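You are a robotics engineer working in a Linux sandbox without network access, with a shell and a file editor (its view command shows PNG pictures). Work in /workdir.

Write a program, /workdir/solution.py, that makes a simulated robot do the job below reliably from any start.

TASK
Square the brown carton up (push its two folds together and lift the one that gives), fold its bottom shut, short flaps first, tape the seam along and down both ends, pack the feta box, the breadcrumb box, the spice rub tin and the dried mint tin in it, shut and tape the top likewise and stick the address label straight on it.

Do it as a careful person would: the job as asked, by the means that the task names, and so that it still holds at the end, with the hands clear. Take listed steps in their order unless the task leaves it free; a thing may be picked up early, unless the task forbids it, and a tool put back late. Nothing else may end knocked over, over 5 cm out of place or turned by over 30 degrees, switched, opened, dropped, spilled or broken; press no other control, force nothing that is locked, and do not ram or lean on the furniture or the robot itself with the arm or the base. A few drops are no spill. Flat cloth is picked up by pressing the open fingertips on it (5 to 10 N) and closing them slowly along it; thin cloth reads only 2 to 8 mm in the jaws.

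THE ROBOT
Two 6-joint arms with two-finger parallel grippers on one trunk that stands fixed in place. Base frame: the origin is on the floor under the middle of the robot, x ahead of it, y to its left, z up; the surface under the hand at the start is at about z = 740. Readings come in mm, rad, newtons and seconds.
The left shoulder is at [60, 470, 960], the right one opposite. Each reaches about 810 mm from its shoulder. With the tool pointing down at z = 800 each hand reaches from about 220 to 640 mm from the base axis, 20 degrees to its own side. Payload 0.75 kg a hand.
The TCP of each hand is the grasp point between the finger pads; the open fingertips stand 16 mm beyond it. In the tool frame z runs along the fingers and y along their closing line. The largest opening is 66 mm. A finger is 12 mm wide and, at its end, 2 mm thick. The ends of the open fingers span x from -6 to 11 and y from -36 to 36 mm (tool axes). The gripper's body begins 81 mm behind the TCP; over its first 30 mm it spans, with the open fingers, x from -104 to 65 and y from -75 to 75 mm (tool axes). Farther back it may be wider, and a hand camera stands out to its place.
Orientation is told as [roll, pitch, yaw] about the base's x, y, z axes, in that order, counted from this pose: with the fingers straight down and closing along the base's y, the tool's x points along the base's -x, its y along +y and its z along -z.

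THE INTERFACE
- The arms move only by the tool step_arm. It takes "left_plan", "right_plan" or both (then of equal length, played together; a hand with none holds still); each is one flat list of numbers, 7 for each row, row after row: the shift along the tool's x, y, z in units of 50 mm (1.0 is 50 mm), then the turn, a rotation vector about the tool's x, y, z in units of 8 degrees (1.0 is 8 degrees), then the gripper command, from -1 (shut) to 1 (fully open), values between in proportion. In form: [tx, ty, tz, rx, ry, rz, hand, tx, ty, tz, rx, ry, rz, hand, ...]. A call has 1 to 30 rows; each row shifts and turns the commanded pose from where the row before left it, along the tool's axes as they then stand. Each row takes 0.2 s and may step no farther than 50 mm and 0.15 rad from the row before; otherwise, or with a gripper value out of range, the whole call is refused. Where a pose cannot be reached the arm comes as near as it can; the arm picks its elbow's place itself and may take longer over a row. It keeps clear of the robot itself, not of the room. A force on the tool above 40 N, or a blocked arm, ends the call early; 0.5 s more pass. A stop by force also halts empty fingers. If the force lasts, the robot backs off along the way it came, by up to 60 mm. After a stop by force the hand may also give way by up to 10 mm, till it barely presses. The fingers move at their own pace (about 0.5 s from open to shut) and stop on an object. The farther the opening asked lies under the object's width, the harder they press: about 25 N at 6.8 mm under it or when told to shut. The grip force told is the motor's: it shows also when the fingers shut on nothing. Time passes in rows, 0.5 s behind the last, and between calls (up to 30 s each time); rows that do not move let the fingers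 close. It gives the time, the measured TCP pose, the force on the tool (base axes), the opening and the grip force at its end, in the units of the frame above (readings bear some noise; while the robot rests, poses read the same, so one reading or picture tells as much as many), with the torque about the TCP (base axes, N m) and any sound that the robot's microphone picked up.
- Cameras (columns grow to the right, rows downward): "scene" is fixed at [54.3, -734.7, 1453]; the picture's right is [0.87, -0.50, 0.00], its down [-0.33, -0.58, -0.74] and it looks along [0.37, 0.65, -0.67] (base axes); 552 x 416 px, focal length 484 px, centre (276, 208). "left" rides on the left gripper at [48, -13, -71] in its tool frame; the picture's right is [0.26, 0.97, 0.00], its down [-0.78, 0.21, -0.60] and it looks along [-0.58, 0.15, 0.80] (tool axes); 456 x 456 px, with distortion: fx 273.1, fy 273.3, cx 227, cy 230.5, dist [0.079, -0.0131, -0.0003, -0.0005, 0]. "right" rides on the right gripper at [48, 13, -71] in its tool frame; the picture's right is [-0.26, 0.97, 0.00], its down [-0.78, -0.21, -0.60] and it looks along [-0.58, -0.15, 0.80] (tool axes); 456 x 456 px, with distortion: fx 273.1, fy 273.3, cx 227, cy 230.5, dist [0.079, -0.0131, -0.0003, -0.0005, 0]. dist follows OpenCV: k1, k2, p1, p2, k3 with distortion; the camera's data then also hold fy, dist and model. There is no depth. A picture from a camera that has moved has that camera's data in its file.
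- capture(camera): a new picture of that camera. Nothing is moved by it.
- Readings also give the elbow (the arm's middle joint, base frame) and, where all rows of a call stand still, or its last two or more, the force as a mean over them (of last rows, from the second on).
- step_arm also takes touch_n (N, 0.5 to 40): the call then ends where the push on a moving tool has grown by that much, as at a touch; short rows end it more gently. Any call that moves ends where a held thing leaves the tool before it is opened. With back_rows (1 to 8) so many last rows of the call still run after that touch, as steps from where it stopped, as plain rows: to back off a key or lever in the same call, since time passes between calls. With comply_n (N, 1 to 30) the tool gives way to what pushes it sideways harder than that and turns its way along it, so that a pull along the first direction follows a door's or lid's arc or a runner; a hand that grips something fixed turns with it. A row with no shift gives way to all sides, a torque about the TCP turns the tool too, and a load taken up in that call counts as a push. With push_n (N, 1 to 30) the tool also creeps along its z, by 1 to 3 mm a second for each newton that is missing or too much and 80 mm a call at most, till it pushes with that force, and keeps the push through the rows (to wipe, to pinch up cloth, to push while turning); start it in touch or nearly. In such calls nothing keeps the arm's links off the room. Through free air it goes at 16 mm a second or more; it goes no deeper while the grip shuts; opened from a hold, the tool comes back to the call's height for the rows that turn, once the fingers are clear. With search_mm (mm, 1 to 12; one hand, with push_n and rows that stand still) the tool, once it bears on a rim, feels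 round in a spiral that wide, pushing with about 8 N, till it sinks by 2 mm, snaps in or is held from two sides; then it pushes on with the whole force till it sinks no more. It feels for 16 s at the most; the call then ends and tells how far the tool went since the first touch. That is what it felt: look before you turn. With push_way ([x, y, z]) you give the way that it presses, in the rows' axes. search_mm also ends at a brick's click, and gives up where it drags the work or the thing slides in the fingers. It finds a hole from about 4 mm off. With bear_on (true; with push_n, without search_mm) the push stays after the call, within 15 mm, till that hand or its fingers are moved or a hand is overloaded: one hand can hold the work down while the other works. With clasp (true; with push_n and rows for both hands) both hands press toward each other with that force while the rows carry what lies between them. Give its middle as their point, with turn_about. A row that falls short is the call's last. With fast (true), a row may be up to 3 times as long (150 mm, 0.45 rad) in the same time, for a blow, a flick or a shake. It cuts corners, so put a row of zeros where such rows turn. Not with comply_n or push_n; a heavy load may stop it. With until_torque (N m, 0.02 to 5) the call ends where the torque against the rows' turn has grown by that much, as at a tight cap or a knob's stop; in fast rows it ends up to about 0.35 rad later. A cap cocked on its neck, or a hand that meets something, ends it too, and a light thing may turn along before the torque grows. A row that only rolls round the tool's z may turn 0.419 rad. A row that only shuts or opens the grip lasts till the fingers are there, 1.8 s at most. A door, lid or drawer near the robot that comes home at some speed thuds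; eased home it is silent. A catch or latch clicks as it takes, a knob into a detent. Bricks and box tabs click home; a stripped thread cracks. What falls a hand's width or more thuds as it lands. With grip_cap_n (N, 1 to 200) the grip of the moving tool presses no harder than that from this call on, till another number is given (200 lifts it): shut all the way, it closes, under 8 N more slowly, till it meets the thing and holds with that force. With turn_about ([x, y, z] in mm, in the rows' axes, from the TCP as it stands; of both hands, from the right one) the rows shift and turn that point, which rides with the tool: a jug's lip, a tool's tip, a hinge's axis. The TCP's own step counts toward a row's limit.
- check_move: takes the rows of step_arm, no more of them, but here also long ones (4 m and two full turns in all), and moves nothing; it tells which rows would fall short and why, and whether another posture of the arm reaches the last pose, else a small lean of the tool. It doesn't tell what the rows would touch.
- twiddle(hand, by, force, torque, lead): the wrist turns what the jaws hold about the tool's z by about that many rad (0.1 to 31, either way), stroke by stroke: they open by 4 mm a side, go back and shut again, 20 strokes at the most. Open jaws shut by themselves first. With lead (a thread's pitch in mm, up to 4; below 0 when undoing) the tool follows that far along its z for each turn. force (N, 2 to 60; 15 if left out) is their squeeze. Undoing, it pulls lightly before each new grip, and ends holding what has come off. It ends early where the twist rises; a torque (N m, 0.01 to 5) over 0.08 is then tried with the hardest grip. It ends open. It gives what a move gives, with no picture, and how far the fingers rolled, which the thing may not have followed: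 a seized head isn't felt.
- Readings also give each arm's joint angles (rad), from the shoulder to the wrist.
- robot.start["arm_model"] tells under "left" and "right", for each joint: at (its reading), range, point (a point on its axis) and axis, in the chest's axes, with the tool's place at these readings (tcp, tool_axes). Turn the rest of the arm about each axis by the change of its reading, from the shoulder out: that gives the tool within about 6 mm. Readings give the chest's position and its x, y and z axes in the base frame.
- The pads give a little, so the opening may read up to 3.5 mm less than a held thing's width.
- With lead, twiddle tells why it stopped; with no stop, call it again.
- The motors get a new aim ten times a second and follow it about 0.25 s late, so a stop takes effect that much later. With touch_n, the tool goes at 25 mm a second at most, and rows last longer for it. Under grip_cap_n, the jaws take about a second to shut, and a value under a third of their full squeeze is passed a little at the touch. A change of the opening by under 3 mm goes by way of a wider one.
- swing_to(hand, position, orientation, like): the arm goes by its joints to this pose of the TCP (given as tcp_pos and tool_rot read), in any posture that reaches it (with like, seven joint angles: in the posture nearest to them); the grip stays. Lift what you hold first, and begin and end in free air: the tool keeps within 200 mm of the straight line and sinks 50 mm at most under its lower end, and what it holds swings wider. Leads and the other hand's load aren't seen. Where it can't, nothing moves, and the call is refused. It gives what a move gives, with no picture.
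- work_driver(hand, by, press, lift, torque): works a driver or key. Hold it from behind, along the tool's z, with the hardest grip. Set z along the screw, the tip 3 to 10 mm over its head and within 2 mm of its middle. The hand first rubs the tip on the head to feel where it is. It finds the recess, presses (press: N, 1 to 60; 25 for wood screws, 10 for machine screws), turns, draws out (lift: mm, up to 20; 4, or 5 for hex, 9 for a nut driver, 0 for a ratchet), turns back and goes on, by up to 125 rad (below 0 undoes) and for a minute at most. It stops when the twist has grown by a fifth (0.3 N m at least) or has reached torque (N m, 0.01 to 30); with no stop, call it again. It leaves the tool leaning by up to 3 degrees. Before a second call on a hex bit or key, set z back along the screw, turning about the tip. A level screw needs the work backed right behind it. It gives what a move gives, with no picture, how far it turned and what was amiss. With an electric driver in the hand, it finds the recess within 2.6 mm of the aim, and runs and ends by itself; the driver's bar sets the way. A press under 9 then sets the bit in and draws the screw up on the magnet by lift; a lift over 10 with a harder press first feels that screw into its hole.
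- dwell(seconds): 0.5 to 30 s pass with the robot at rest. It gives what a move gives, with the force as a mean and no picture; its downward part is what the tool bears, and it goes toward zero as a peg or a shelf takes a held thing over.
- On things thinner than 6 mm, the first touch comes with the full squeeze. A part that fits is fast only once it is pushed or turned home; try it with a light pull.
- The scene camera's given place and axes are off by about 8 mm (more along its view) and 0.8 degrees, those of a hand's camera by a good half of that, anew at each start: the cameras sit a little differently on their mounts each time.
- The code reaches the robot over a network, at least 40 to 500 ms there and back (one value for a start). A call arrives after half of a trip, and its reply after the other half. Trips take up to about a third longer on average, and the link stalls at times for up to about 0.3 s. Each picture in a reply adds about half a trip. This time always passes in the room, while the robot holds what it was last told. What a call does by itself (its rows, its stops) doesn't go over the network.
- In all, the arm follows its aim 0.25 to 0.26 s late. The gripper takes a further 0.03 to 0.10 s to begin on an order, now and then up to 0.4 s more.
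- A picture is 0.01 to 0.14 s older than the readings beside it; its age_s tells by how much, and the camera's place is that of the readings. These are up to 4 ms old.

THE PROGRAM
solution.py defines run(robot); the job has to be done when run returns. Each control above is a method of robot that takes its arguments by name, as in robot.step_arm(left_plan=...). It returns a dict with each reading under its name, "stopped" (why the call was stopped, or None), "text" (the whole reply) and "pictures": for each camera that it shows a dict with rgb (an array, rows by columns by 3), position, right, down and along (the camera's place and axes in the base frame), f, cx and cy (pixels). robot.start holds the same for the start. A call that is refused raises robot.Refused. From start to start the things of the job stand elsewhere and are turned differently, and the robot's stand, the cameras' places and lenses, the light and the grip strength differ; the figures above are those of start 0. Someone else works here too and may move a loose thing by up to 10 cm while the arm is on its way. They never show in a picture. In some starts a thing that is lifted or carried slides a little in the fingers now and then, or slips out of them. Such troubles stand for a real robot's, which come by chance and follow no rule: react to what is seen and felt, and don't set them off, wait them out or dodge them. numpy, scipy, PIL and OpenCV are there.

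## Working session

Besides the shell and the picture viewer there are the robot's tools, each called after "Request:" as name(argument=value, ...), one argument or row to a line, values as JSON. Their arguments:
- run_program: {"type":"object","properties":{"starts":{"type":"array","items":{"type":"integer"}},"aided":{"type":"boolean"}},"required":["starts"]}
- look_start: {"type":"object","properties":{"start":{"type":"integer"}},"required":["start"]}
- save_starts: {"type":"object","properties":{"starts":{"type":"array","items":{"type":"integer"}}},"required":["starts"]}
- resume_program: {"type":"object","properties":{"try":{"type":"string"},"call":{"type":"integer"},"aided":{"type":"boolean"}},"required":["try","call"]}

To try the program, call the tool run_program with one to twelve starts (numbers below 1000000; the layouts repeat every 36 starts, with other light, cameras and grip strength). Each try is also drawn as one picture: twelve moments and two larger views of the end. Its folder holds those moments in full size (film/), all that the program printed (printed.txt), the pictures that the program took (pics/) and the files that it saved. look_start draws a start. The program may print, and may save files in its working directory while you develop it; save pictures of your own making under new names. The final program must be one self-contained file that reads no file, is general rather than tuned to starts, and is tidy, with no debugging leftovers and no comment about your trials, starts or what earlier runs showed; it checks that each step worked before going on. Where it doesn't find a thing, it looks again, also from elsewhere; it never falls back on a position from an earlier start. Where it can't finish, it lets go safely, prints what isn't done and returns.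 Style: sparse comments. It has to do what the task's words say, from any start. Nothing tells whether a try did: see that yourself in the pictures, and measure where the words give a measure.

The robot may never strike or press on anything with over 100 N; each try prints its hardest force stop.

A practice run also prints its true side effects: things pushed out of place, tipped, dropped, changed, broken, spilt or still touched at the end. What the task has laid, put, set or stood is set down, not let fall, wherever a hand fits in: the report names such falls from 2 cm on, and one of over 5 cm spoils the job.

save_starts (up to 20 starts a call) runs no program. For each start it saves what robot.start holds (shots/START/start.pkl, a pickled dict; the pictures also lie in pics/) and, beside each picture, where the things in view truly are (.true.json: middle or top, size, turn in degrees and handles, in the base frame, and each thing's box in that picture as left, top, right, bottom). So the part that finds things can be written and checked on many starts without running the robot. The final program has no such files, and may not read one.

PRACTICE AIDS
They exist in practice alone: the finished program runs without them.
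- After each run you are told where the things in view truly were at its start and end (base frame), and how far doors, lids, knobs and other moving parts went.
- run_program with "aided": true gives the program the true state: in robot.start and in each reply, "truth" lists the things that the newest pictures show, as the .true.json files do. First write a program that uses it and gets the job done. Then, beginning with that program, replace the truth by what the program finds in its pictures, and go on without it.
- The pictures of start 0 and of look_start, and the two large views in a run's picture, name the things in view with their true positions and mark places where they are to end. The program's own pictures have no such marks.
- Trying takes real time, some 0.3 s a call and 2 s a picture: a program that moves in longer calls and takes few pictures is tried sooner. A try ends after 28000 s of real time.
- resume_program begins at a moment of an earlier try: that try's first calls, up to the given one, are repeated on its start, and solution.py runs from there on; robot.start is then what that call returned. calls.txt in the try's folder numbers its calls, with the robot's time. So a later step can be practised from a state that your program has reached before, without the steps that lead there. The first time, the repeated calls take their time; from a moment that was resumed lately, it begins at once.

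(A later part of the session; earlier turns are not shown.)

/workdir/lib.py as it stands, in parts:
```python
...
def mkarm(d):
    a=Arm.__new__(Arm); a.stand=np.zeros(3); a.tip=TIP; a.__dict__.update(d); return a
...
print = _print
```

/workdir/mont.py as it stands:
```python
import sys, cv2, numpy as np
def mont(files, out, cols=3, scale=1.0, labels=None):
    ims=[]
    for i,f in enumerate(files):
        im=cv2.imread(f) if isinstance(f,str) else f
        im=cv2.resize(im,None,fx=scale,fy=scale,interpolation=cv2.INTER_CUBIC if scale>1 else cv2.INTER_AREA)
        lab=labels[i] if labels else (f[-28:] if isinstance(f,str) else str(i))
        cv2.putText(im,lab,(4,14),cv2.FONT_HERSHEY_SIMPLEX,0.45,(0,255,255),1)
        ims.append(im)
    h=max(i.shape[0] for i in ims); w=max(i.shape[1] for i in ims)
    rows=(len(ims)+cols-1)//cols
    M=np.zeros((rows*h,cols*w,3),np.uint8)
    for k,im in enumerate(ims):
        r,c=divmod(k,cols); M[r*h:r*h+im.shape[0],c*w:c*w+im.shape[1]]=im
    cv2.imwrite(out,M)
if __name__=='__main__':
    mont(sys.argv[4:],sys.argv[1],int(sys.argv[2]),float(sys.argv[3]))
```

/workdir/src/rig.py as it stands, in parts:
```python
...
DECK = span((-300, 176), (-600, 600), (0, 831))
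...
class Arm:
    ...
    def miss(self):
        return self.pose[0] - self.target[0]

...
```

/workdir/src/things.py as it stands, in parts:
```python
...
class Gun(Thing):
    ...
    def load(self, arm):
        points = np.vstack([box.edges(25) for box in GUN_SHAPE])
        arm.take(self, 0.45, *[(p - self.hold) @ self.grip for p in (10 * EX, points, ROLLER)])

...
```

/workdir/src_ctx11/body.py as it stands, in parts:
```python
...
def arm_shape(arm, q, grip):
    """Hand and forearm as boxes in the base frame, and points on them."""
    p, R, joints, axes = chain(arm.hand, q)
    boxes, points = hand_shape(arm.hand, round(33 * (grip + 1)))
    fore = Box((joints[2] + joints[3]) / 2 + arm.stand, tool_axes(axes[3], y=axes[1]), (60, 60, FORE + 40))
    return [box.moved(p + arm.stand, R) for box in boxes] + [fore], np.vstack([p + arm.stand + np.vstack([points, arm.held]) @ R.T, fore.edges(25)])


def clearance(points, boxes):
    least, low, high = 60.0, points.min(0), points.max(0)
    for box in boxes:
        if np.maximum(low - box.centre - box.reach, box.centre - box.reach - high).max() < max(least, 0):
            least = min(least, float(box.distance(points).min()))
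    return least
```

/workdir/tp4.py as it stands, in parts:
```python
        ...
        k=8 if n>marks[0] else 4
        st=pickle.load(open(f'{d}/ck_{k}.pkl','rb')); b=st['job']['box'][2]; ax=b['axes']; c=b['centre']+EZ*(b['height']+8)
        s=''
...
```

```bash
cd /workdir; cat src/pack.py src/label.py; cat harness.py hall.sh
```

```text
EDGE = 238.0


def floor_at(rig, point):
    return BOARD if clearance(A([[point[0], point[1], TABLE + 4]]), rig.world['board']) < -3 else TABLE


def pick_up(rig, arm, item, toward, grip):
    rig.travel(arm, rig.choose(arm, {0: item.way(item.foot, toward, grip)}, (item.name, 'table'))[1], 1.0)
    toward -= item.turn
    for height, slack in ((36, 30), (0, 12)):
        confirm(rig, item, arm, slack)
        item.floor = floor_at(rig, item.centre)
        rig.go(arm, item.hold(item.foot, item.turn + toward, grip, height), speed=18 if height else 10)
        if height:
            rig.settle(arm)
    rig.fingers(arm, 0)
    if abs(arm.opening - item.size[1] + 1) > 5:
        rig.fingers(arm, 66)
        raise Failed(f'the {item.name} is not in the hand')
    p, R = arm.target
    arm.take(item, 0.12, 15 * EZ, (item.boxes()[0].edges() - p) @ R)
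    del rig.world[item.name]
    rig.go(arm, item.hold(item.foot, item.turn + toward, grip, 70), speed=18)


def set_down(rig, arm, item, foot, toward, grip, approach=(EZ * 70, EZ * 14)):
    """Lowers the item by the offsets in approach to its place, and lets go."""
    stops = [item.hold(foot + offset, toward, grip) for offset in approach]
    rig.travel(arm, rig.choose(arm, {0: stops}, ('table', 'carton'))[1], speed=30)
    for stop in stops[1:]:
        rig.go(arm, stop, speed=18)
        rig.settle(arm, tolerance=1.6)
    rig.go(arm, item.hold(foot, toward, grip, -1, 4), speed=5)
    if arm.miss[2] > 12:
        rig.go(arm, stops[1], speed=12)
        raise Failed(f'the {item.name} does not go down')
    arm.unload()
    rig.go(arm, item.hold(foot, toward, grip)._replace(grip=1.0), rest=2)
    item.place((foot[0], foot[1], toward))
    item.floor = foot[2]
    rig.world[item.name] = item.boxes()
    rig.go(arm, item.hold(foot, toward, grip, 25), stops[0], speed=15)


def reaches(rig, arm, item, foot, toward, grip, height=90):
    return rig.rate(arm, item.way(foot, toward, grip, height), (item.name, 'table', 'arm'))[0]


def free_spots(rig, item):
    """Places between the arms where the item would stand free and level, with its heading there."""
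    spots = []
    for x, y, h in itertools.product((275, 300, 330, 360, 400), range(-120, 91, 15), (60,) if item.round else (45, 90, 0, 135)):
        foot = A([x, y, floor_at(rig, (x, y))])
        points = Box(foot + EZ * 20, rot(EZ, h), item.size + [12, 12, 0]).edges()
        level = {floor_at(rig, p) for p in points[points[:, 2] < foot[2] + 10]}
        free = clearance(points, rig.obstacles(item.name, 'board'))
        if len(level) == 1 and free > 4 and points[:, 0].min() > EDGE:
            spots.append((abs(y - 10) + x - 4 * min(free, 25), h, foot))
    return [spot[1:] for spot in sorted(spots, key=lambda spot: spot[0])]


def next_move(rig, item, foot, toward):
    """Hand, heading, grip and (for the left hand) the spot at which the right one can take over; or None."""
    left, right = rig.left, rig.right
    options = [(k, 0) for k in (0, 8, 13, 18)] if item.round else [(k, d) for d in (0, 12, 20, 26) for k in (0, 8, 15)]
    rated = [(reaches(rig, right, item, foot, toward, grip, 60), grip) for grip in options]
    grips = [grip for score, grip in sorted(rated, key=lambda pair: -min(pair[0], 11)) if score > max(rated)[0] - 4 or score > 8]
    for grip, h in itertools.product(grips[:4], item.headings()):
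        if reaches(rig, right, item, item.foot, h, grip) > 8:
            return right, h, grip, None
    takes = []
    for k in (0, 15, -15, 30, -30):
        takes += [(k, h) for h in item.headings() if reaches(rig, left, item, item.foot, h, (k, 0)) > 8][:1]
    for h, spot in free_spots(rig, item):
        ends = [h + turn for turn in (range(0, 360, 45) if item.round else (0, 180))]
        if any(reaches(rig, right, item, spot, end, grips[0]) > 10 for end in ends):
            for (k, h), end in itertools.product(takes, ends):
                if reaches(rig, left, item, spot, end, (k, 0), 70) > 9:
                    return left, h, (k, 0), (spot, end)


def place_for(box, item, packed):
    """Foot and heading in the carton: the boxes are stacked at its front, the tins at its back."""
    foot = box.at(0, 49 if item.round else -32, 4 - box.height)
    return foot + EZ * sum(other.size[2] for other in packed if math.dist(other.centre, foot) < 45), box.turn + 90


def put_in(rig, box, item, foot, toward):
    rim, inward = box.at(0, 0, 0)[2] - foot[2], box.n * (-1 if item.round else 1)
    over = [EZ * (rim + 85) + inward * 14, EZ * (rim + 14) + inward * 14, EZ * (rim - 6) + inward * 12, EZ * (rim - 10)]
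    set_down(rig, rig.right, item, foot, toward, item.grip, over + [EZ * 12] * int(rim > 30))
    if not item.sight([rig.look(rig.right)], 60):
        point_camera(rig, rig.right, foot + EZ * item.size[2], 280, [(k, toward + h, 0) for k in (0, 5) for h in (0, 20, -20)])
        locate(rig, item, [rig.look(rig.right)], 60)
    return math.dist(item.foot, foot) < 25


def pack(rig, box, item, packed):
    left, right = rig.left, rig.right
    for _ in range(9):
        place = place_for(box, item, packed)
        with recovering(rig):
            if left.load:
                set_down(rig, left, item, item.foot, item.turn, item.grip)
            if not right.load:
                move = next_move(rig, item, *place)
                if not move and clearance(item.foot[None] + EZ * 20, box.block(0)) < -15:
                    return
                if not move:
                    raise NoRoom(f'the {item.name} is out of reach')
                arm, toward, item.grip, spot = move
                rig.travel(left if arm is right else right, PARKED)
                pick_up(rig, arm, item, toward, item.grip)
                if spot:
                    set_down(rig, left, item, *spot, item.grip)
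                    continue
            if put_in(rig, box, item, *place):
                return
        if not left.load and not right.load:
            item.floor = floor_at(rig, item.centre)
            locate(rig, item, reach=200)
        inspect(rig, box)
    raise Failed(f'the {item.name} is not in the carton')


def pack_all(rig, box, goods):
    """In the given order, unless one has to make room for another."""
    packed = []
    while len(packed) < len(goods):
        rest = [item for item in goods if item not in packed]
        item = next((item for item in rest if next_move(rig, item, *place_for(box, item, packed))), rest[0])
        pack(rig, box, item, packed)
        packed.append(item)
    for item in goods:
        del rig.world[item.name]
    inspect(rig, box)
def peeling_way(label, skew, tilt, roll):
    R = lean(tilt, heading(label.turn + skew), roll)
    points = (-30, 25, 32), (-15, -2, 32), (16, -2, 32), (14, 15, 0), (10, 45, 0), (10, 80, 0), (0, 120, 0)
    return [at(label.at(x - 57, 0, label.height + z), R, grip_for(opening), tip=MID) for x, z, opening in points]


def laying_way(box, skew, roll, tilt, off):
    """The far end of the label goes down first; the last three stops let go of it."""
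    R = lean(tilt, heading(box.turn + skew), roll)
    arc = [(57 - math.sqrt(97 ** 2 - z * z), z, 0) for z in (52, 40, 28, 16, 6)]
    points = (-24, 110, 0), (-24, 70, 0), *arc, (-41, 8, 10), (-75, 10, 10), (-130, 45, 10)
    return [at(box.at(x, off, LID + z), R, grip_for(opening), tip=MID) for x, z, opening in points]


def label_plan(rig, box, label):
    """How the left hand peels the label off, and how it then lays it on one long flap, beside the seam."""
    best, rig.world['carton'] = (-2.0, None), box.block(LID - 16)
    for skew, tilt, roll in itertools.product((0, -8, -16, -24, 8, -32), (72, 64), (90, -90)):
        limit = min(10, rig.rate(rig.left, peeling_way(label, skew, tilt, roll), (label.name, 'arm'))[0])
        for laying in itertools.product([skew], [roll], (72, 66), (-36, 36)):
            score = min(limit, rig.rate(rig.left, laying_way(box, *laying), ('arm',))[0]) if limit > best[0] else limit
            best = max(best, (score, ((skew, tilt, roll), laying)), key=lambda pair: pair[0])
    rig.world['carton'] = box.boxes()
    if not best[1]:
        raise NoRoom('the label is out of reach')
    return best[1]


def take_label(rig, label, peeling):
    """Pinches the end that stands out of the feeder."""
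    left, way = rig.left, peeling_way(label, *peeling)
    rig.travel(left, rig.choose(left, {0: way}, (label.name, 'arm'))[1], way[0].grip)
    for stop, speed in zip(way[1:3], (15, 8)):
        rig.go(left, stop, speed=speed)
        rig.settle(left)
    rig.fingers(left, 0)
    left.take(label, 0.0, SLACK, span((-40, 40), (-55, 55), (15, 100)).edges(25))
    rig.go(left, *way[3:], speed=6)


def lay_label(rig, box, laying):
    """The right hand holds the label down while the left lets go, then wipes it flat."""
    left, right, way = rig.left, rig.right, laying_way(box, *laying)

    def press(*points):
        R = lean(18, -box.e)
        return [at(box.at(x, laying[-1], LID + z), R, grip_for(opening), -EZ * 9 * (z == 0), UNDER) for x, z, opening in points]

    rig.travel(left, rig.choose(left, {0: way})[1], speed=24)
    for stops, speed in ((way[1:2], 12), (way[2:-3], 5)):
        rig.go(left, *stops, speed=speed)
        rig.settle(left, tolerance=1.5)
    left.unload()
    rig.travel(right, rig.choose(right, {0: press((40, 40, 40), (40, 0, 40), (-48, 0, 40))})[1], grip_for(40))
    rig.settle(right, tolerance=2.0)
    rig.go(right, *press((10, 20, 40), (10, 0, 40), (48, 0, 40), (48, 12, 40), (0, 12, 40), (0, 0, 40)), speed=8)
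    rig.go(left, way[-3], rest=2)
    rig.go(left, *way[-2:], speed=6)
    rig.travel(left, PARKED, but=['carton'])
    rig.go(right, *press((-52, 0, 40), (-52, 15, 40), (0, 15, 0), (0, 0, 0), (-52, 0, 0), (-52, 15, 0),
                         (0, 15, 0), (0, 0, 0), (50, 0, 0), (50, 60, 0)), speed=10)


def stick_label(rig, box, label):
    for _ in range(3):
        with recovering(rig):
            if not rig.left.load:
                rig.travel(rig.right, PARKED)
                locate(rig, label)
                rig.travel(rig.right, PARKED)
                peeling, laying = label_plan(rig, box, label)
                take_label(rig, label, peeling)
            locate(rig, box)
            lay_label(rig, box, laying)
        if not rig.left.load:
            views = inspect(rig, box)[1]
            stuck = Label(box.pose, box.height + LID)
            if stuck.sight(views, 90):
                if abs(stuck.turn - box.turn) > 8:
                    raise Failed('the label is not straight')
                return
    raise Failed('the label is not on the carton')
"""Kinematic run over layouts: harness.py FIRST LAST layouts... [-v]"""
exec(open('/workdir/lib.py').read())
import io, warnings, contextlib as cl; warnings.simplefilter("ignore")
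LAY=pickle.load(open('/workdir/lay0.pkl','rb')); verbose='-v' in sys.argv
start=pickle.load(open('/workdir/shots/0/start.pkl','rb'))
def stack():
    f=sys._getframe(1); S={}
    while f: S.setdefault(f.f_code.co_name,f); f=f.f_back
    return S
class Fake:
    Refused=type('Refused',(Exception,),{}); start=start; rows=0; held={}
    def reply(s):
        o=dict(start); o['stopped']=None; S=stack(); o['heard']='snap' if 'draw_tape' in S and rig.right.push@rig.right.push==0 else 'rip'; o['time_s']=s.rows*.2
        for h,a in rig.arms.items():
            q=a.goal-a.offset; o[h+'_joint angles']=np.insert(q,2,0).tolist(); p,R=chain(h,q)[:2]
            if 'fingers' in S and S['fingers'].f_locals['arm'] is a: s.held[h]=21 if 'take_gun' in S else S['pick_up'].f_locals['item'].size[1]-1 if 'pick_up' in S else 0
            if a.grip>-.99: s.held[h]=0
            o[h+'_tcp_pos']=p.tolist(); o[h+'_tool_rot']=Rot.from_matrix(R@DOWN).as_euler('xyz').tolist(); o[h+'_opening']=max(33*(a.grip+1),s.held.get(h,0))
        return o
    def step_arm(s,**k): s.rows+=max(len(v)//7 for n,v in k.items() if n.endswith('plan'))+4; return s.reply()
    def swing_to(s,**k): s.rows+=6; return s.reply()
    def dwell(s,seconds): s.rows+=5*seconds; return s.reply()
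SKIP=('play','go','both','settle','travel','fingers','point_camera','lookouts','choose','<listcomp>','withdraw','stack','who','check','inspect','locate','__exit__')
def who(): return [n for n in stack() if n not in SKIP][0]
class HRig(Rig):
    def look(s,arm): s.robot.rows+=3; s.pics+=1; return 1
    def choose(s,arm,options,but=('carton','table','arm'),enough=12.):
        o,q=Rig.choose(s,arm,options,but,enough); sc=s.rate(arm,options[o],but)[0]
        if verbose: print('   pick',who(),arm.hand,round(sc),o,np.degrees(q).round())
        if sc<float(os.environ.get("SC",5)): s.notes.append(f'{who()}:{arm.hand[0]}={sc:.0f}')
        return o,q
    def play(s,plans,rest=0):
        n=max(map(len,plans.values())); worst={}; w=who(); S=stack()
        skip={'carton'}|{f.f_locals[k].name for f in S.values() for k in ('item','gun','label') if f.f_code.co_name in ('pick_up','set_down','take_gun','reach_gun','lay_gun_down','take_label') and k in f.f_locals}|{'flaps'}
        for i in sorted({*range(0,n,3),n-1}):
            B={}
            for a in s.arms.values():
                q,g=plans[a][min(i,len(plans[a])-1)][:2] if a in plans else (a.goal,a.grip); B[a.hand]=arm_shape(a,q,g)
                if a not in plans: continue
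                P=B[a.hand][1][:-len(a.held)] if 0 else B[a.hand][1]
                D={k:clearance(P,b) for k,b in s.world.items() if k not in skip and not (a.load and w in ('set_down','pick_up'))}; D['lim']=a.ease(q)+2*('travel' in S)*9; D['deck']=clearance(arm_shape(a,q,1.)[1],[DECK])
                for k,d in D.items(): worst[a.hand[0]+':'+k[:6]]=min(worst.get(a.hand[0]+':'+k[:6],1e3),round(d))
            worst['hands']=min(worst.get('hands',1e3),round(clearance(B['left'][1],B['right'][0])))
        for k,d in worst.items():
            if d<(1 if 'lim' in k else 4): s.bad[w+':'+k]=min(s.bad.get(w+':'+k,99),d)
        return Rig.play(s,plans,rest)
def calibrate(rig):
    rig.swing_to(rig.left,PARKED); rig.swing_to(rig.right,np.radians(SURVEY['right'][-1])); rig.robot.rows+=200; return []
def find(self,views,reach): return (L.pop(self.name) if self.name in L else self.pose),1.
for C in (Sleeve,Carton,Item,Gun,Label): C.find=find
Sleeve.gauge=Carton.gauge=lambda s,v:1.
gun_error=lambda *a:(0,0); shows_tape=lambda *a:True
def leaflet_boxes(views):
    p=L.get('leaflet',(L['foot'],-280,0)); return [span((0,10),(-215,215),(0,330)).moved(A([*p[:2],TABLE]),rot(EZ,p[2])@rot(EY,36))]
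_drag,_os=drag,open_sleeve
def drag(rig,sleeve,goal,ways): rig.notes.append(f'drag{len(ways)}{(goal.pose-sleeve.pose).round().astype(int)}'); _drag(rig,sleeve,goal,ways)
def open_sleeve(rig,sleeve,plan,offset): rig.notes.append(f'{plan[0][:2]}/{plan[1]}>{plan[2].at(-198,0,0)[:2].round().astype(int)}{plan[3][:2]}'.replace(', ',',')); _os(rig,sleeve,plan,offset)
_lg=lay_gun_down
def lay_gun_down(rig,gun,pose): _lg(rig,gun,pose)
if os.path.exists('/workdir/harness_extra.py'): exec(open('/workdir/harness_extra.py').read())
args=[int(a) for a in sys.argv[1:] if a!='-v']
for s in args[2:]:
    L=dict(LAY[s]); robot=Fake(); rig=HRig(robot); rig.notes=[]; rig.bad={}; rig.pics=0; job=Job(rig); t0=time.time(); out=io.StringIO()
    try:
        with cl.redirect_stdout(sys.stdout if verbose else out):
            for k,(name,step) in enumerate(job.steps()):
                if k<args[1]: step()
                if k<args[0]: rig.notes,rig.bad=[],{}
            if args[1]>9: job.clear_hands()
        res='ok'
    except Failed as e: res=f'FAILED {e}'
    except Exception: traceback.print_exc(limit=-3); res='EXC'
    print(s,res,f't={robot.rows*.2:.0f} p={rig.pics} cpu={time.time()-t0:.0f}',*rig.notes,*[f'{k}={d}' for k,d in rig.bad.items()],*set(out.getvalue().splitlines()),flush=True)
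#!/bin/bash
cd /workdir; export OMP_NUM_THREADS=1 OPENBLAS_NUM_THREADS=1; a=$1; b=$2; shift 2; S=${@:-$(seq 0 35)}
echo $S | tr ' ' '\n' | xargs -P2 -n2 python3 harness.py $a $b | sort -n
```

```bash
cd /workdir; cat runs/066_start15/printed.txt | cut -c1-420 | head -20; cat src/body.py; python3 - <<'E'
from lib import *
L=pickle.load(open('runs/066_start15/log.pkl','rb'))['log']
for n,name,kw,o,A_,*who in L:
    if who[0]==['drag'] and 'left_tcp_pos' in o:
        a=mkarm(A_['left']); b=mkarm(A_['right']); print(n,name,np.round(o['left_tcp_pos']),np.degrees(a.goal).round(),np.round(o['left_elbow']),np.round(o['right_tcp_pos']),round(clearance(arm_shape(a,a.goal-a.offset,1.)[1],[DECK])),round(clearance(arm_shape(a,a.goal,-1.)[1],arm_shape(b,b.goal,-1)[0])),[k for k in o if 'reach' in k])
E
```

```text
D0@33/55s
69 STOP ['drag']
Trouble: left hand out of reach, approached as far as the arm can: row 6 (row 6: the arm would meet the robot's body; short by 4.0 mm and 0.0 rad)
Trouble: the carton has been moved
D1@121/277s
D2@139/318s
D3@187/432s
229 SOUND ['draw_tape'] snap
D4@253/579s
D5@285/653s
Trouble: the breadcrumb box has been moved
D6@445/916s
D7@495/1030s
519 SOUND ['start_tape'] rip, snap, rip
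520 SOUND ['start_tape'] snap, rip
526 SOUND ['draw_tape'] snap
599 SOUND ['draw_tape'] snap
D8@625/1314s
D9@658/1395s
class Box:
    def __init__(self, centre, axes, size):
        self.centre, self.axes, self.half = A(centre, float), axes, A(size, float) / 2
        self.reach = np.abs(axes) @ self.half

    def distance(self, points):
        d = np.abs((points - self.centre) @ self.axes) - self.half
        return np.linalg.norm(np.maximum(d, 0), axis=-1) + np.minimum(d.max(-1), 0)

    def moved(self, p, R):
        return Box(p + R @ self.centre, R @ self.axes, self.half * 2)

    def edges(self, step=14.0):
        lines = [np.linspace(-h, h, 2 + int(2 * h / step)) for h in self.half]
        grid = np.stack(np.meshgrid(*lines), -1).reshape(-1, 3)
        return self.centre + grid[(np.abs(grid) > self.half - 1e-6).sum(1) >= 2] @ self.axes.T


def span(x, y, z):
    ends = A([x, y, z], float)
    return Box(ends.mean(1), np.eye(3), np.abs(ends[:, 1] - ends[:, 0]))


@functools.lru_cache(None)
def hand_shape(hand, opening):
    """The hand as boxes in the tool's axes, and points on them."""
    s, g = SIDE[hand], opening / 2
    boxes = [span((-24, 24), (-75, 75), (-100, -73)), span((-38, 15), (-22, 22), (-133, -100)),
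             span((-110, -62), (-22, 22), (-138, -96)), span((-62, -38), (-10, 10), (-133, -117)),
             span((24, 62), (5 * s, 21 * s), (-92, -65)), span((-36, 36), (-36, 36), (-230, -133))]
    for k in (-1, 1):
        boxes += [span(x, (k * g, k * (g + thick)), z) for x, thick, z in (
            ((-2, 10), 4, (5, 15.5)), ((-6, 13), 9, (-7, 5)), ((-14, 16), 15, (-20, -7)),
            ((-22, 22), 20, (-35, -20)), ((-26, 27), 23, (-73, -35)))]
    return boxes, np.vstack([box.edges() for box in boxes])


def arm_shape(arm, q, grip):
    """Hand and forearm as boxes in the base frame, and points on them."""
    p, R, joints, axes = chain(arm.hand, q)
    boxes, points = hand_shape(arm.hand, round(33 * (grip + 1)))
    fore = Box((joints[2] + joints[3]) / 2 + arm.stand, tool_axes(axes[3], y=axes[1]), (60, 60, FORE + 40))
    return [box.moved(p + arm.stand, R) for box in boxes] + [fore], np.vstack([p + arm.stand + np.vstack([points, arm.held]) @ R.T, fore.edges(25)])


def clearance(points, boxes):
    least, low, high = 60.0, points.min(0), points.max(0)
    for box in boxes:
        if np.maximum(low - box.centre - box.reach, box.centre - box.reach - high).max() < max(least, 0):
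            least = min(least, float(box.distance(points).min()))
    return least
54 step_arm [ 354. -145.  814.] [64. 56. 55.  1. 34. 88.] [ 181.  216. 1079.] [ 385. -746.  864.] 60 60 []
55 step_arm [ 355. -146.  814.] [64. 56. 55.  1. 34. 88.] [ 181.  215. 1078.] [ 509. -445.  811.] 60 60 []
56 step_arm [ 355. -146.  812.] [64. 56. 55.  1. 34. 88.] [ 181.  215. 1078.] [ 509. -445.  811.] 60 60 []
57 step_arm [ 352. -144.  767.] [64. 61. 55.  1. 30. 88.] [ 185.  207. 1055.] [ 508. -445.  768.] 60 60 []
58 step_arm [ 266. -168.  769.] [ 73.  58.  60. -10.  27. 105.] [ 140.  195. 1068.] [ 425. -467.  769.] 15 60 []
59 step_arm [ 264. -166.  810.] [ 73.  54.  60.  -9.  32. 104.] [ 137.  204. 1090.] [ 421. -470.  810.] 26 60 []
64 step_arm [ 305. -167.  815.] [69. 56. 55. -4. 34. 97.] [ 156.  205. 1080.] [ 249. -374. 1083.] 60 60 []
65 step_arm [ 306. -168.  815.] [69. 56. 55. -4. 34. 97.] [ 156.  205. 1079.] [ 417. -467.  812.] 60 60 []
66 step_arm [ 305. -166.  812.] [69. 56. 55. -4. 34. 97.] [ 156.  205. 1079.] [ 419. -467.  808.] 60 60 []
67 step_arm [ 304. -165.  811.] [69. 56. 55. -4. 34. 97.] [ 156.  205. 1079.] [ 419. -467.  808.] 60 60 []
68 step_arm [ 304. -164.  768.] [69. 61. 55. -5. 29. 98.] [ 159.  197. 1056.] [ 418. -469.  768.] 50 60 []
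69 step_arm [ 258. -190.  769.] [ 74.  63.  50.  -9.  32. 105.] [ 136.  186. 1044.] [ 458. -454.  768.] 7 60 ['left hand out of reach, approached as far as the arm can']
```

```bash
cd /workdir; python3 - <<'E'
from lib import *
for d in sorted(glob.glob('runs/06[56]_*')):
    s=''
    for k in range(3,11):
        try: st=pickle.load(open(f'{d}/ck_{k}.pkl','rb'))
        except: break
        s+=str(st['job']['box'][2]['pose'].round().astype(int))
    print(d[5:],s.replace('  ',' '))
E
cat src/dev.py | sed -n 1,93p
```

```text
065_start11 [ 390 -217 -52][ 387 -219 -49][ 386 -216 -49][ 386 -217 -53][ 383 -218 -52]
065_start16 
065_start18 [ 389 -217 -52][ 391 -217 -50][ 390 -216 -49][ 384 -217 -52][ 383 -219 -52][ 384 -220 -52][ 384 -220 -52]
065_start2 [ 386 -230 -51][ 383 -232 -49][ 384 -232 -49][ 380 -233 -53][ 379 -232 -54][ 382 -234 -53][ 380 -231 -54][ 367 -206 -48]
065_start25 [ 386 -217 -53][ 387 -216 -50][ 386 -216 -49][ 390 -217 -52]
065_start26 [ 390 -218 -53][ 391 -220 -49][ 391 -220 -49][ 386 -221 -53][ 386 -221 -53][ 388 -222 -53][ 388 -222 -53][ 386 -210 -50]
066_start10 [ 389 -220 -51][ 390 -224 -49][ 389 -224 -49][ 385 -222 -54][ 385 -221 -54][ 387 -223 -54][ 386 -222 -53][ 393 -229 -52]
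066_start14 [ 388 -216 -52][ 388 -213 -49][ 387 -213 -49][ 392 -214 -53][ 392 -214 -54][ 391 -213 -53][ 392 -214 -53][ 384 -195 -49]
066_start15 [ 391 -227 -52][ 392 -226 -50][ 391 -227 -50][ 387 -226 -53][ 386 -228 -53][ 390 -230 -52][ 388 -229 -52][ 360 -195 -53]
066_start30 [ 386 -215 -52][ 385 -213 -45]
066_start52 [ 389 -220 -51][ 388 -223 -50][ 388 -223 -50][ 386 -223 -52][ 387 -222 -52][ 388 -223 -52][ 389 -224 -52][ 385 -217 -51]
066_start54 [ 389 -217 -52][ 390 -217 -49][ 390 -217 -49][ 390 -218 -52][ 390 -218 -52][ 392 -219 -52][ 390 -218 -53][ 396 -218 -52]
import pickle, time, os, sys, traceback
np.set_printoptions(suppress=True, linewidth=170, precision=2)
def note(*a):
    with open('notes.txt', 'a') as f: print(*a, file=f)
_print = print
def print(*a, file=None):
    if file: return _print(*a, file=file)
    _print(*a); note(*a)
def dump(o):
    if isinstance(o, Box): return ('BOX', o.centre, o.axes, o.half*2)
    if isinstance(o, Thing): return ('THING', type(o).__name__, {k: x for k, x in o.__dict__.items()})
    if isinstance(o, list): return [dump(x) for x in o]
    if isinstance(o, dict): return {k: dump(x) for k, x in o.items()}
    return o
def undump(o):
    if isinstance(o, tuple) and o and isinstance(o[0], str) and o[0] == 'BOX': return Box(*o[1:])
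    if isinstance(o, tuple) and o and isinstance(o[0], str) and o[0] == 'THING':
        C = globals()[o[1]]; t = C.__new__(C); t.__dict__.update(o[2]); return t
    if isinstance(o, list): return [undump(x) for x in o]
    if isinstance(o, dict): return {k: undump(x) for k, x in o.items()}
    return o
class DevRig(Rig):
    checks = False
    def __init__(s, robot):
        Rig.__init__(s, robot); s.n = 0; s.log = []; s.views = []; s.truth = {}; s.note(robot.start)
    def note(s, o):
        for t in o.get('truth') or []: s.truth[t['name']] = t
    def call(s, name, **kw):
        s.n += 1
        err = None
        try: o = Rig.call(s, name, **kw)
        except Stopped as e: o, err = s.reply, e
        s.note(o)
        f = sys._getframe(1); st = []
        while f and len(st) < 7: st.append(f.f_code.co_name); f = f.f_back
        who = [x for x in st if x not in ('play', 'go', 'both', 'settle', 'look', 'travel', 'fingers', 'swing_to', '<listcomp>', '<genexpr>', 'point_camera', 'lookouts', 'wrapper')][:1]
        s.log.append((s.n, name, kw, {k: v for k, v in o.items() if k != 'pictures'}, {h: dict(a.__dict__, load=a.load and tuple(a.load[1:])) for h, a in s.arms.items()}, who))
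        if err: print(s.n, 'STOP', who)
        if o.get('heard') and set(str(o['heard']).replace(',', ' ').split()) - {'rip'}: print(s.n, 'SOUND', who, o['heard'])
        if err: raise err
        return o
    def look(s, arm):
        v = Rig.look(s, arm); s.keep(v, arm.hand); return v
    def keep(s, v, cam):
        v.n = s.n; s.views.append(dict(n=s.n, cam=cam, who=s.log[-1][5], view={k: x for k, x in v.__dict__.items() if k != 'arm'}, truth=s.log[-1][3].get('truth'), arms={h: dict(a.__dict__, load=a.load and tuple(a.load[1:])) for h, a in s.arms.items()}))
    def scene(s):
        v = View(s.call('capture', camera='scene')['pictures']['scene']); s.keep(v, 'scene'); return v
    def mark(s, job, k):
        pickle.dump(dict(n=s.n, step=k, truth=s.truth, world=dump(s.world), job=dump({a: b for a, b in job.__dict__.items() if a != 'rig'}), **{h: a.__dict__ for h, a in s.arms.items()}), open(f'ck_{k}.pkl', 'wb'))
    def restore(s, job, path):
        st = pickle.load(open(path, 'rb')); s.n = st['n']; s.truth = {**st['truth'], **s.truth}; s.world = undump(st['world']); job.__dict__.update(undump(st['job']))
        for h in SIDE: s.arms[h].__dict__.update(st[h])
        return st['step']
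    def save(s):
        pickle.dump(dict(log=s.log, views=s.views), open('log.pkl', 'wb'))
def true_pose(rig, thing):
    T = rig.truth; t = T.get({'carton': 'brown carton', 'tape gun': 'red tape gun'}.get(thing.name, thing.name))
    if isinstance(thing, Carton):
        T = {t['name'][13:]: t for t in rig.log[-1][3].get('truth') or [] if 'brown carton' in t['name']}
        for (a, b), w in itertools.product((('left', 'right'), ('front', 'back')), ('bottom', 'top')):
            if f'{a} {w} flap' in T and f'{b} {w} flap' in T:
                p, q = A(T[f'{a} {w} flap']['pivot']), A(T[f'{b} {w} flap']['pivot']); return A([*(p+q)[:2]/2, bearing(q-p)-(a == 'front')*90])
        return None
    if not t: return None
    if isinstance(thing, Sleeve): return A([*(A(t['centre'])+79*heading(t['yaw']))[:2], t['yaw']])
    return A([*t['centre'][:2], t['yaw']+90*(t['size'][0] < t['size'][1])])
def spy(rig):
    def back(rig, old=back_off):
        note(rig.n, 'back_off'); rig.scene(); old(rig)
    globals()['back_off'] = back
    for C in (Sleeve, Carton, Item, Gun, Label):
        def wrapper(self, views, reach, find=C.find):
            r = find(self, views, reach); self.score = r[1]; return r
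        C.find = wrapper
    def sight(self, views, reach, old=Thing.sight):
        ok = old(self, views, reach); t = true_pose(rig, self); e = None if t is None else self.pose-t
        extra = [self.angle] if isinstance(self, Sleeve) else [self.short, self.long] if isinstance(self, Carton) else []
        if isinstance(self, (Sleeve, Carton)): extra += [round(x['now']) for n, x in sorted(rig.truth.items()) if 'now' in x and (getattr(self, 'side', 'right wall')) in n]
        note(rig.n, 'see' if ok else 'MISS', self.name, len(views), f'{self.score:.2f}', self.pose.round(), f'mv={self.moved:.0f}', '' if e is None else f'err={e[0]:.0f},{e[1]:.0f},{wrap(e[2], self.period) * bool(self.half):.1f}', *extra)
        return ok
    Thing.sight = sight
def run(robot):
    rig = DevRig(robot); job = Job(rig); spy(rig); first = 0; t0 = time.time()
    if globals().get('RESUME'): first = rig.restore(job, RESUME)
    try:
        for k, (name, step) in enumerate(job.steps()):
            if first <= k < globals().get('LAST', 99):
                globals().get('STEP', {}).get(k, lambda job: step())(job); rig.scene(); rig.mark(job, k+1); print(f"D{k}@{rig.n}/{rig.reply['time_s']:.0f}s"); rig.save()
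    except Failed as e: print(rig.n, 'FAILED', e, [f.name for f in traceback.extract_tb(e.__traceback__)][2:])
    except Exception: traceback.print_exc(file=sys.stdout, limit=-4); rig.save(); return
    try:
        if not globals().get('STAY'): job.clear_hands()
    finally: rig.save()
```

```bash
cd /workdir; python3 - <<'E'
from lib import *
for d in sorted(glob.glob('runs/06[56]_*')):
    L=pickle.load(open(d+'/log.pkl','rb'))['log']; s=''
    for n,name,kw,o,A_,*who in L:
        if who[0]==['lay_label'] and name=='step_arm':
            a=mkarm(A_['right'])
            if a.push[2]<-1: s+=f' {n}: m{a.miss.round(1)} F{a.force.round()}'
    print(d[5:],s)
E
ls runs/066_start15/pics | tail -8; cat lib.py
```

```text
065_start11 
065_start16 
065_start18 
065_start2  507: m[-2.1  0.7 -1.9] F[ 2. -0. 19.] 508: m[-2.4  1.3 -4. ] F[ 3.  1. 14.] 509: m[-2.   1.4 -4.1] F[ 1.  2. 15.] 510: m[-2.7  1.2 -4.5] F[ 1. -1. 14.]
065_start25 
065_start26  573: m[-1.2 -0.9  0.6] F[ 2. -1. 15.] 574: m[-2.1 -1.5 -3.6] F[ 1. -1. 15.] 575: m[-1.7 -1.4 -3.6] F[ 0. -2. 13.] 576: m[-2.8 -1.  -4.1] F[ 1. -1. 14.]
066_start10  515: m[-0.5 -3.4 -3.6] F[ 1. -2. 11.] 516: m[-1.3 -2.6 -3.7] F[-0. -3. 12.] 517: m[-1.3 -2.6 -3.7] F[-0. -3. 12.] 518: m[-1.1 -2.6 -3.7] F[-1. -3. 13.] 519: m[-1.1 -2.6 -3.7] F[-0. -2. 13.]
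066_start14  546: m[-0.5 -1.2 -1.2] F[ 2. -1. 16.] 547: m[-0.2 -1.  -1.7] F[ 3.  0. 15.] 548: m[-0.6 -0.9 -2.1] F[ 1. -2. 16.] 549: m[-0.1 -1.3 -2. ] F[ 2. -2. 14.] 551: m[-0.7 -1.6 -2.5] F[ 1. -2. 14.]
066_start15  647: m[-0.5 -1.5 -2.3] F[ 4. -1. 22.] 648: m[-0.2 -1.  -2.5] F[ 5. -2. 22.] 649: m[-0.2 -1.8 -2.2] F[ 4. -2. 22.] 650: m[-0.8 -1.8 -2.6] F[ 2. -2. 20.] 651: m[-0.4 -1.7 -2.6] F[ 2. -1. 21.]
066_start30 
066_start52  510: m[-0.7 -1.2 -3.7] F[ 2. -2. 15.] 511: m[-0.8 -0.9 -3.7] F[ 2. -2. 16.] 512: m[-1.4 -0.9 -4. ] F[ 1. -2. 15.] 513: m[-0.8 -0.6 -3.3] F[-3. -4. 12.] 514: m[-1.2 -0.8 -3.3] F[-2. -4. 12.]
066_start54  556: m[-2.2 -2.1 -1.7] F[ 1. -0. 10.] 557: m[-2.9 -1.3 -4.5] F[2. 1. 8.] 558: m[-3.  -1.1 -4.4] F[2. 1. 9.] 559: m[-2.5 -1.8 -4.4] F[ 2. -0. 10.]
707_left.json
707_left.png
708_right.json
708_right.png
709_scene.json
709_scene.png
710_scene.json
710_scene.png
import os, pickle, sys
for f in 'base cam body rig calib see things square carry fold tape pack label main dev'.split():
    if os.path.exists(f'/workdir/src/{f}.py'): exec(compile(open(f'/workdir/src/{f}.py').read(),f'/workdir/src/{f}.py','exec'))
from mont import mont
np.set_printoptions(suppress=True, linewidth=170, precision=2)
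import glob
def rundir(run): return sorted(glob.glob(f'/workdir/runs/{run}*'))[0]
def mkarm(d):
    a=Arm.__new__(Arm); a.stand=np.zeros(3); a.tip=TIP; a.__dict__.update(d); return a
def loadrun(run):
    L=pickle.load(open(rundir(run)+'/log.pkl','rb')); V=[]; last=L['log'][-1][4]
    arms={h:mkarm(last[h]) for h in SIDE}
    for e in L['views']:
        v=View.__new__(View); v.__dict__.update(e['view']); v.n=e['n']; v.who=e.get('who'); v.cam=e['cam']; v.truth={t['name']:t for t in e['truth'] or []}; v.arms={h:mkarm(e['arms'][h]) for h in SIDE}
        for h in SIDE: v.arms[h].offset=arms[h].offset; v.arms[h].stand=arms[h].stand
        if v.cam!='scene': v.arm=arms[v.cam]; v.p,v.R=v.arm.camera(v.shot)
        V.append(v)
    return L['log'],V,arms
def bgr(v): return cv2.cvtColor(v.rgb,cv2.COLOR_RGB2BGR)
def draw(im,v,P,col=(0,255,0),closed=True,k=1):
    P=A(P,float); Q=np.vstack([np.linspace(a,b,8) for a,b in zip(P,np.roll(P,-1,0))][:None if closed else -1])
    if (((Q-v.p)@v.R[:,2])<10).any(): return
    cv2.polylines(im,[(((v.project(Q)+.5)*k-.5)*16).astype(np.int32)],False,col,1,cv2.LINE_AA,4)
def outline(t):
    s=A(t['size']); c=A(t['centre'])
    if 'tin' in t['name']: a=np.linspace(0,2*np.pi,24); P=np.column_stack([np.cos(a)*s[0]/2,np.sin(a)*s[0]/2,np.full(24,s[2]/2)])
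    else: P=A([[-1,-1,1],[1,-1,1],[1,1,1],[-1,1,1]])*s/2
    return P@rot(EZ,t['yaw']).T+c
def flat_outline(T):
    t=T['brown carton']; return A([[-115,-131,10],[275,-131,10],[275,131,10],[-115,131,10]])@rot(EZ,t['yaw']).T+t['centre']
def upright(im,v): return im if v.cam=='scene' else cv2.rotate(im,cv2.ROTATE_180)
def sheet(run,out='v/a.png',cols=4,scale=.8,ns=None):
    log,V,arms=loadrun(run); V=[v for v in V if ns is None or v.n in ns]
    mont([upright(bgr(v),v) for v in V],out,cols,scale,[f'{v.n} {v.cam}' for v in V])

def zoom(run,point,ns=None,out='v/a.png',cols=4,k=3,w=60,h=45,cam='scene'):
    log,V,arms=loadrun(run); ims=[]; names=[]
    for v in V:
        if v.cam==cam and (ns is None or v.n in ns):
            u=v.project(point).astype(int); im=np.pad(bgr(v),((200,200),(200,200),(0,0)))[u[1]+200-h:u[1]+200+h,u[0]+200-w:u[0]+200+w]
            ims.append(cv2.resize(im,None,fx=k,fy=k,interpolation=cv2.INTER_CUBIC)); names.append(str(v.n))
    mont(ims,out,cols,1,names)
def true_sleeve(v, last={}):
    T=v.truth; t=T.get('brown carton')
    if t: return A([*(A(t['centre'])+79*heading(t['yaw']))[:2],t['yaw']])
def over(v,lines,pose,col=(0,255,0),im=None):
    im=bgr(v) if im is None else im
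    for l in placed_at(A(lines,float),pose): draw(im,v,l,col,False)
    return im
print = _print
```

```bash
cd /workdir; grep -n "carton\|Trouble" runs/066_start15/notes.txt | sed -n 1,14p | cut -c1-150; grep -B3 -A3 "Trouble" runs/066_start54/notes.txt | cut -c1-150;  grep -B3 -A2 "Trouble" runs/066_start14/notes.txt | cut -c1-150
```

```text
7:32 see carton 15 0.23 [ 457. -308.  -90.] mv=62 err=-5,-4,0.6 0.0 2
12:63 see carton 2 0.20 [ 369. -330.  -91.] mv=0 err=-5,-3,-1.3 0 2
14:Trouble: left hand out of reach, approached as far as the arm can: row 6 (row 6: the arm would meet the robot's body; short by 4.0 mm and 0.0 rad)
16:78 see carton 2 0.18 [ 374. -336.  -72.] mv=0 err=-1,-6,1.1 0 2
17:81 see carton 1 0.18 [ 368. -311.  -72.] mv=26 err=-7,18,1.0 0 2
18:Trouble: the carton has been moved
20:88 see carton 3 0.21 [ 373. -331.  -73.] mv=0 err=-2,-1,0.3 0 2
21:91 see carton 1 0.19 [ 368. -313.  -72.] mv=21 err=-7,17,1.3 0 2
22:120 see carton 3 0.19 [ 399. -363.  -67.] mv=1 err=-6,-0,-0.6 90 92
24:138 see carton 2 0.39 [ 391. -227.  -52.] mv=1 err=-6,-2,0.6 [0.0, -3.0] [0.0, -3.0] -1 0 1 0
26:168 see carton 2 0.38 [ 390. -227.  -52.] mv=0 err=-7,-1,0.1 [90.0, 90.0] [0.0, -3.0] -1 0 86 87
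27:186 see carton 2 0.30 [ 392. -226.  -50.] mv=2 err=-6,1,0.5 [90.0, 90.0] [51.0, 51.0] 52 52 88 88
33:248 see carton 2 0.36 [ 391. -227.  -50.] mv=0 err=-6,0,0.5 [90.0, 90.0] [90.0, 90.0] 90 90 90 91
35:270 see carton 2 0.38 [ 390. -226.  -52.] mv=0 err=-6,-0,-0.0 [0.0, -3.0] [0.0, 0.0] 0 1 0 0
262 MISS feta box 1 0.41 [275. -42.  89.] mv=4 err=-11,30,0.2
262 back_off
266 see feta box 1 0.81 [290. -66.  89.] mv=29 err=4,5,0.2
Trouble: the feta box did not show from close by
266 back_off
269 see feta box 1 0.81 [288. -65.  86.] mv=5 err=2,6,-3.1
273 see carton 2 0.38 [ 390. -218.  -52.] mv=0 err=-0,2,0.4 [0.0, 0.0] [-51.0, -60.0] -50 -57 0 0
276 see feta box 1 0.76 [284. -54.  90.] mv=15 err=-2,17,1.0
279 see feta box 1 0.58 [284. -71.  88.] mv=18 err=-2,0,-0.9
Trouble: the feta box has been moved
279 back_off
283 see feta box 1 0.79 [289. -66.  90.] mv=7 err=3,5,0.6
287 see carton 2 0.38 [ 390. -218.  -52.] mv=0 err=-0,2,0.5 [0.0, 0.0] [-51.0, -60.0] -50 -57 0 0
66 MISS carton 1 0.15 [ 370. -246. -100.] mv=0 err=3,-1,1.1 0 2
66 back_off
69 see carton 1 0.28 [ 375. -244. -100.] mv=5 err=8,1,1.1 0 2
Trouble: the carton did not show from close by
69 back_off
73 see carton 2 0.27 [ 370. -245. -100.] mv=0 err=3,-0,1.4 0 2
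76 MISS carton 1 0.13 [ 370. -245. -100.] mv=0 err=3,-0,1.4 0 2
80 STOP ['open_sleeve']
Trouble: stopped in row 2 (right hand): the force on the tool passed its limit at 40 N (the readings are from after the stop); the commanded pose is n
80 back_off
89 see carton 2 0.29 [ 370. -246. -100.] mv=0 err=3,-1,1.1 0 2
```

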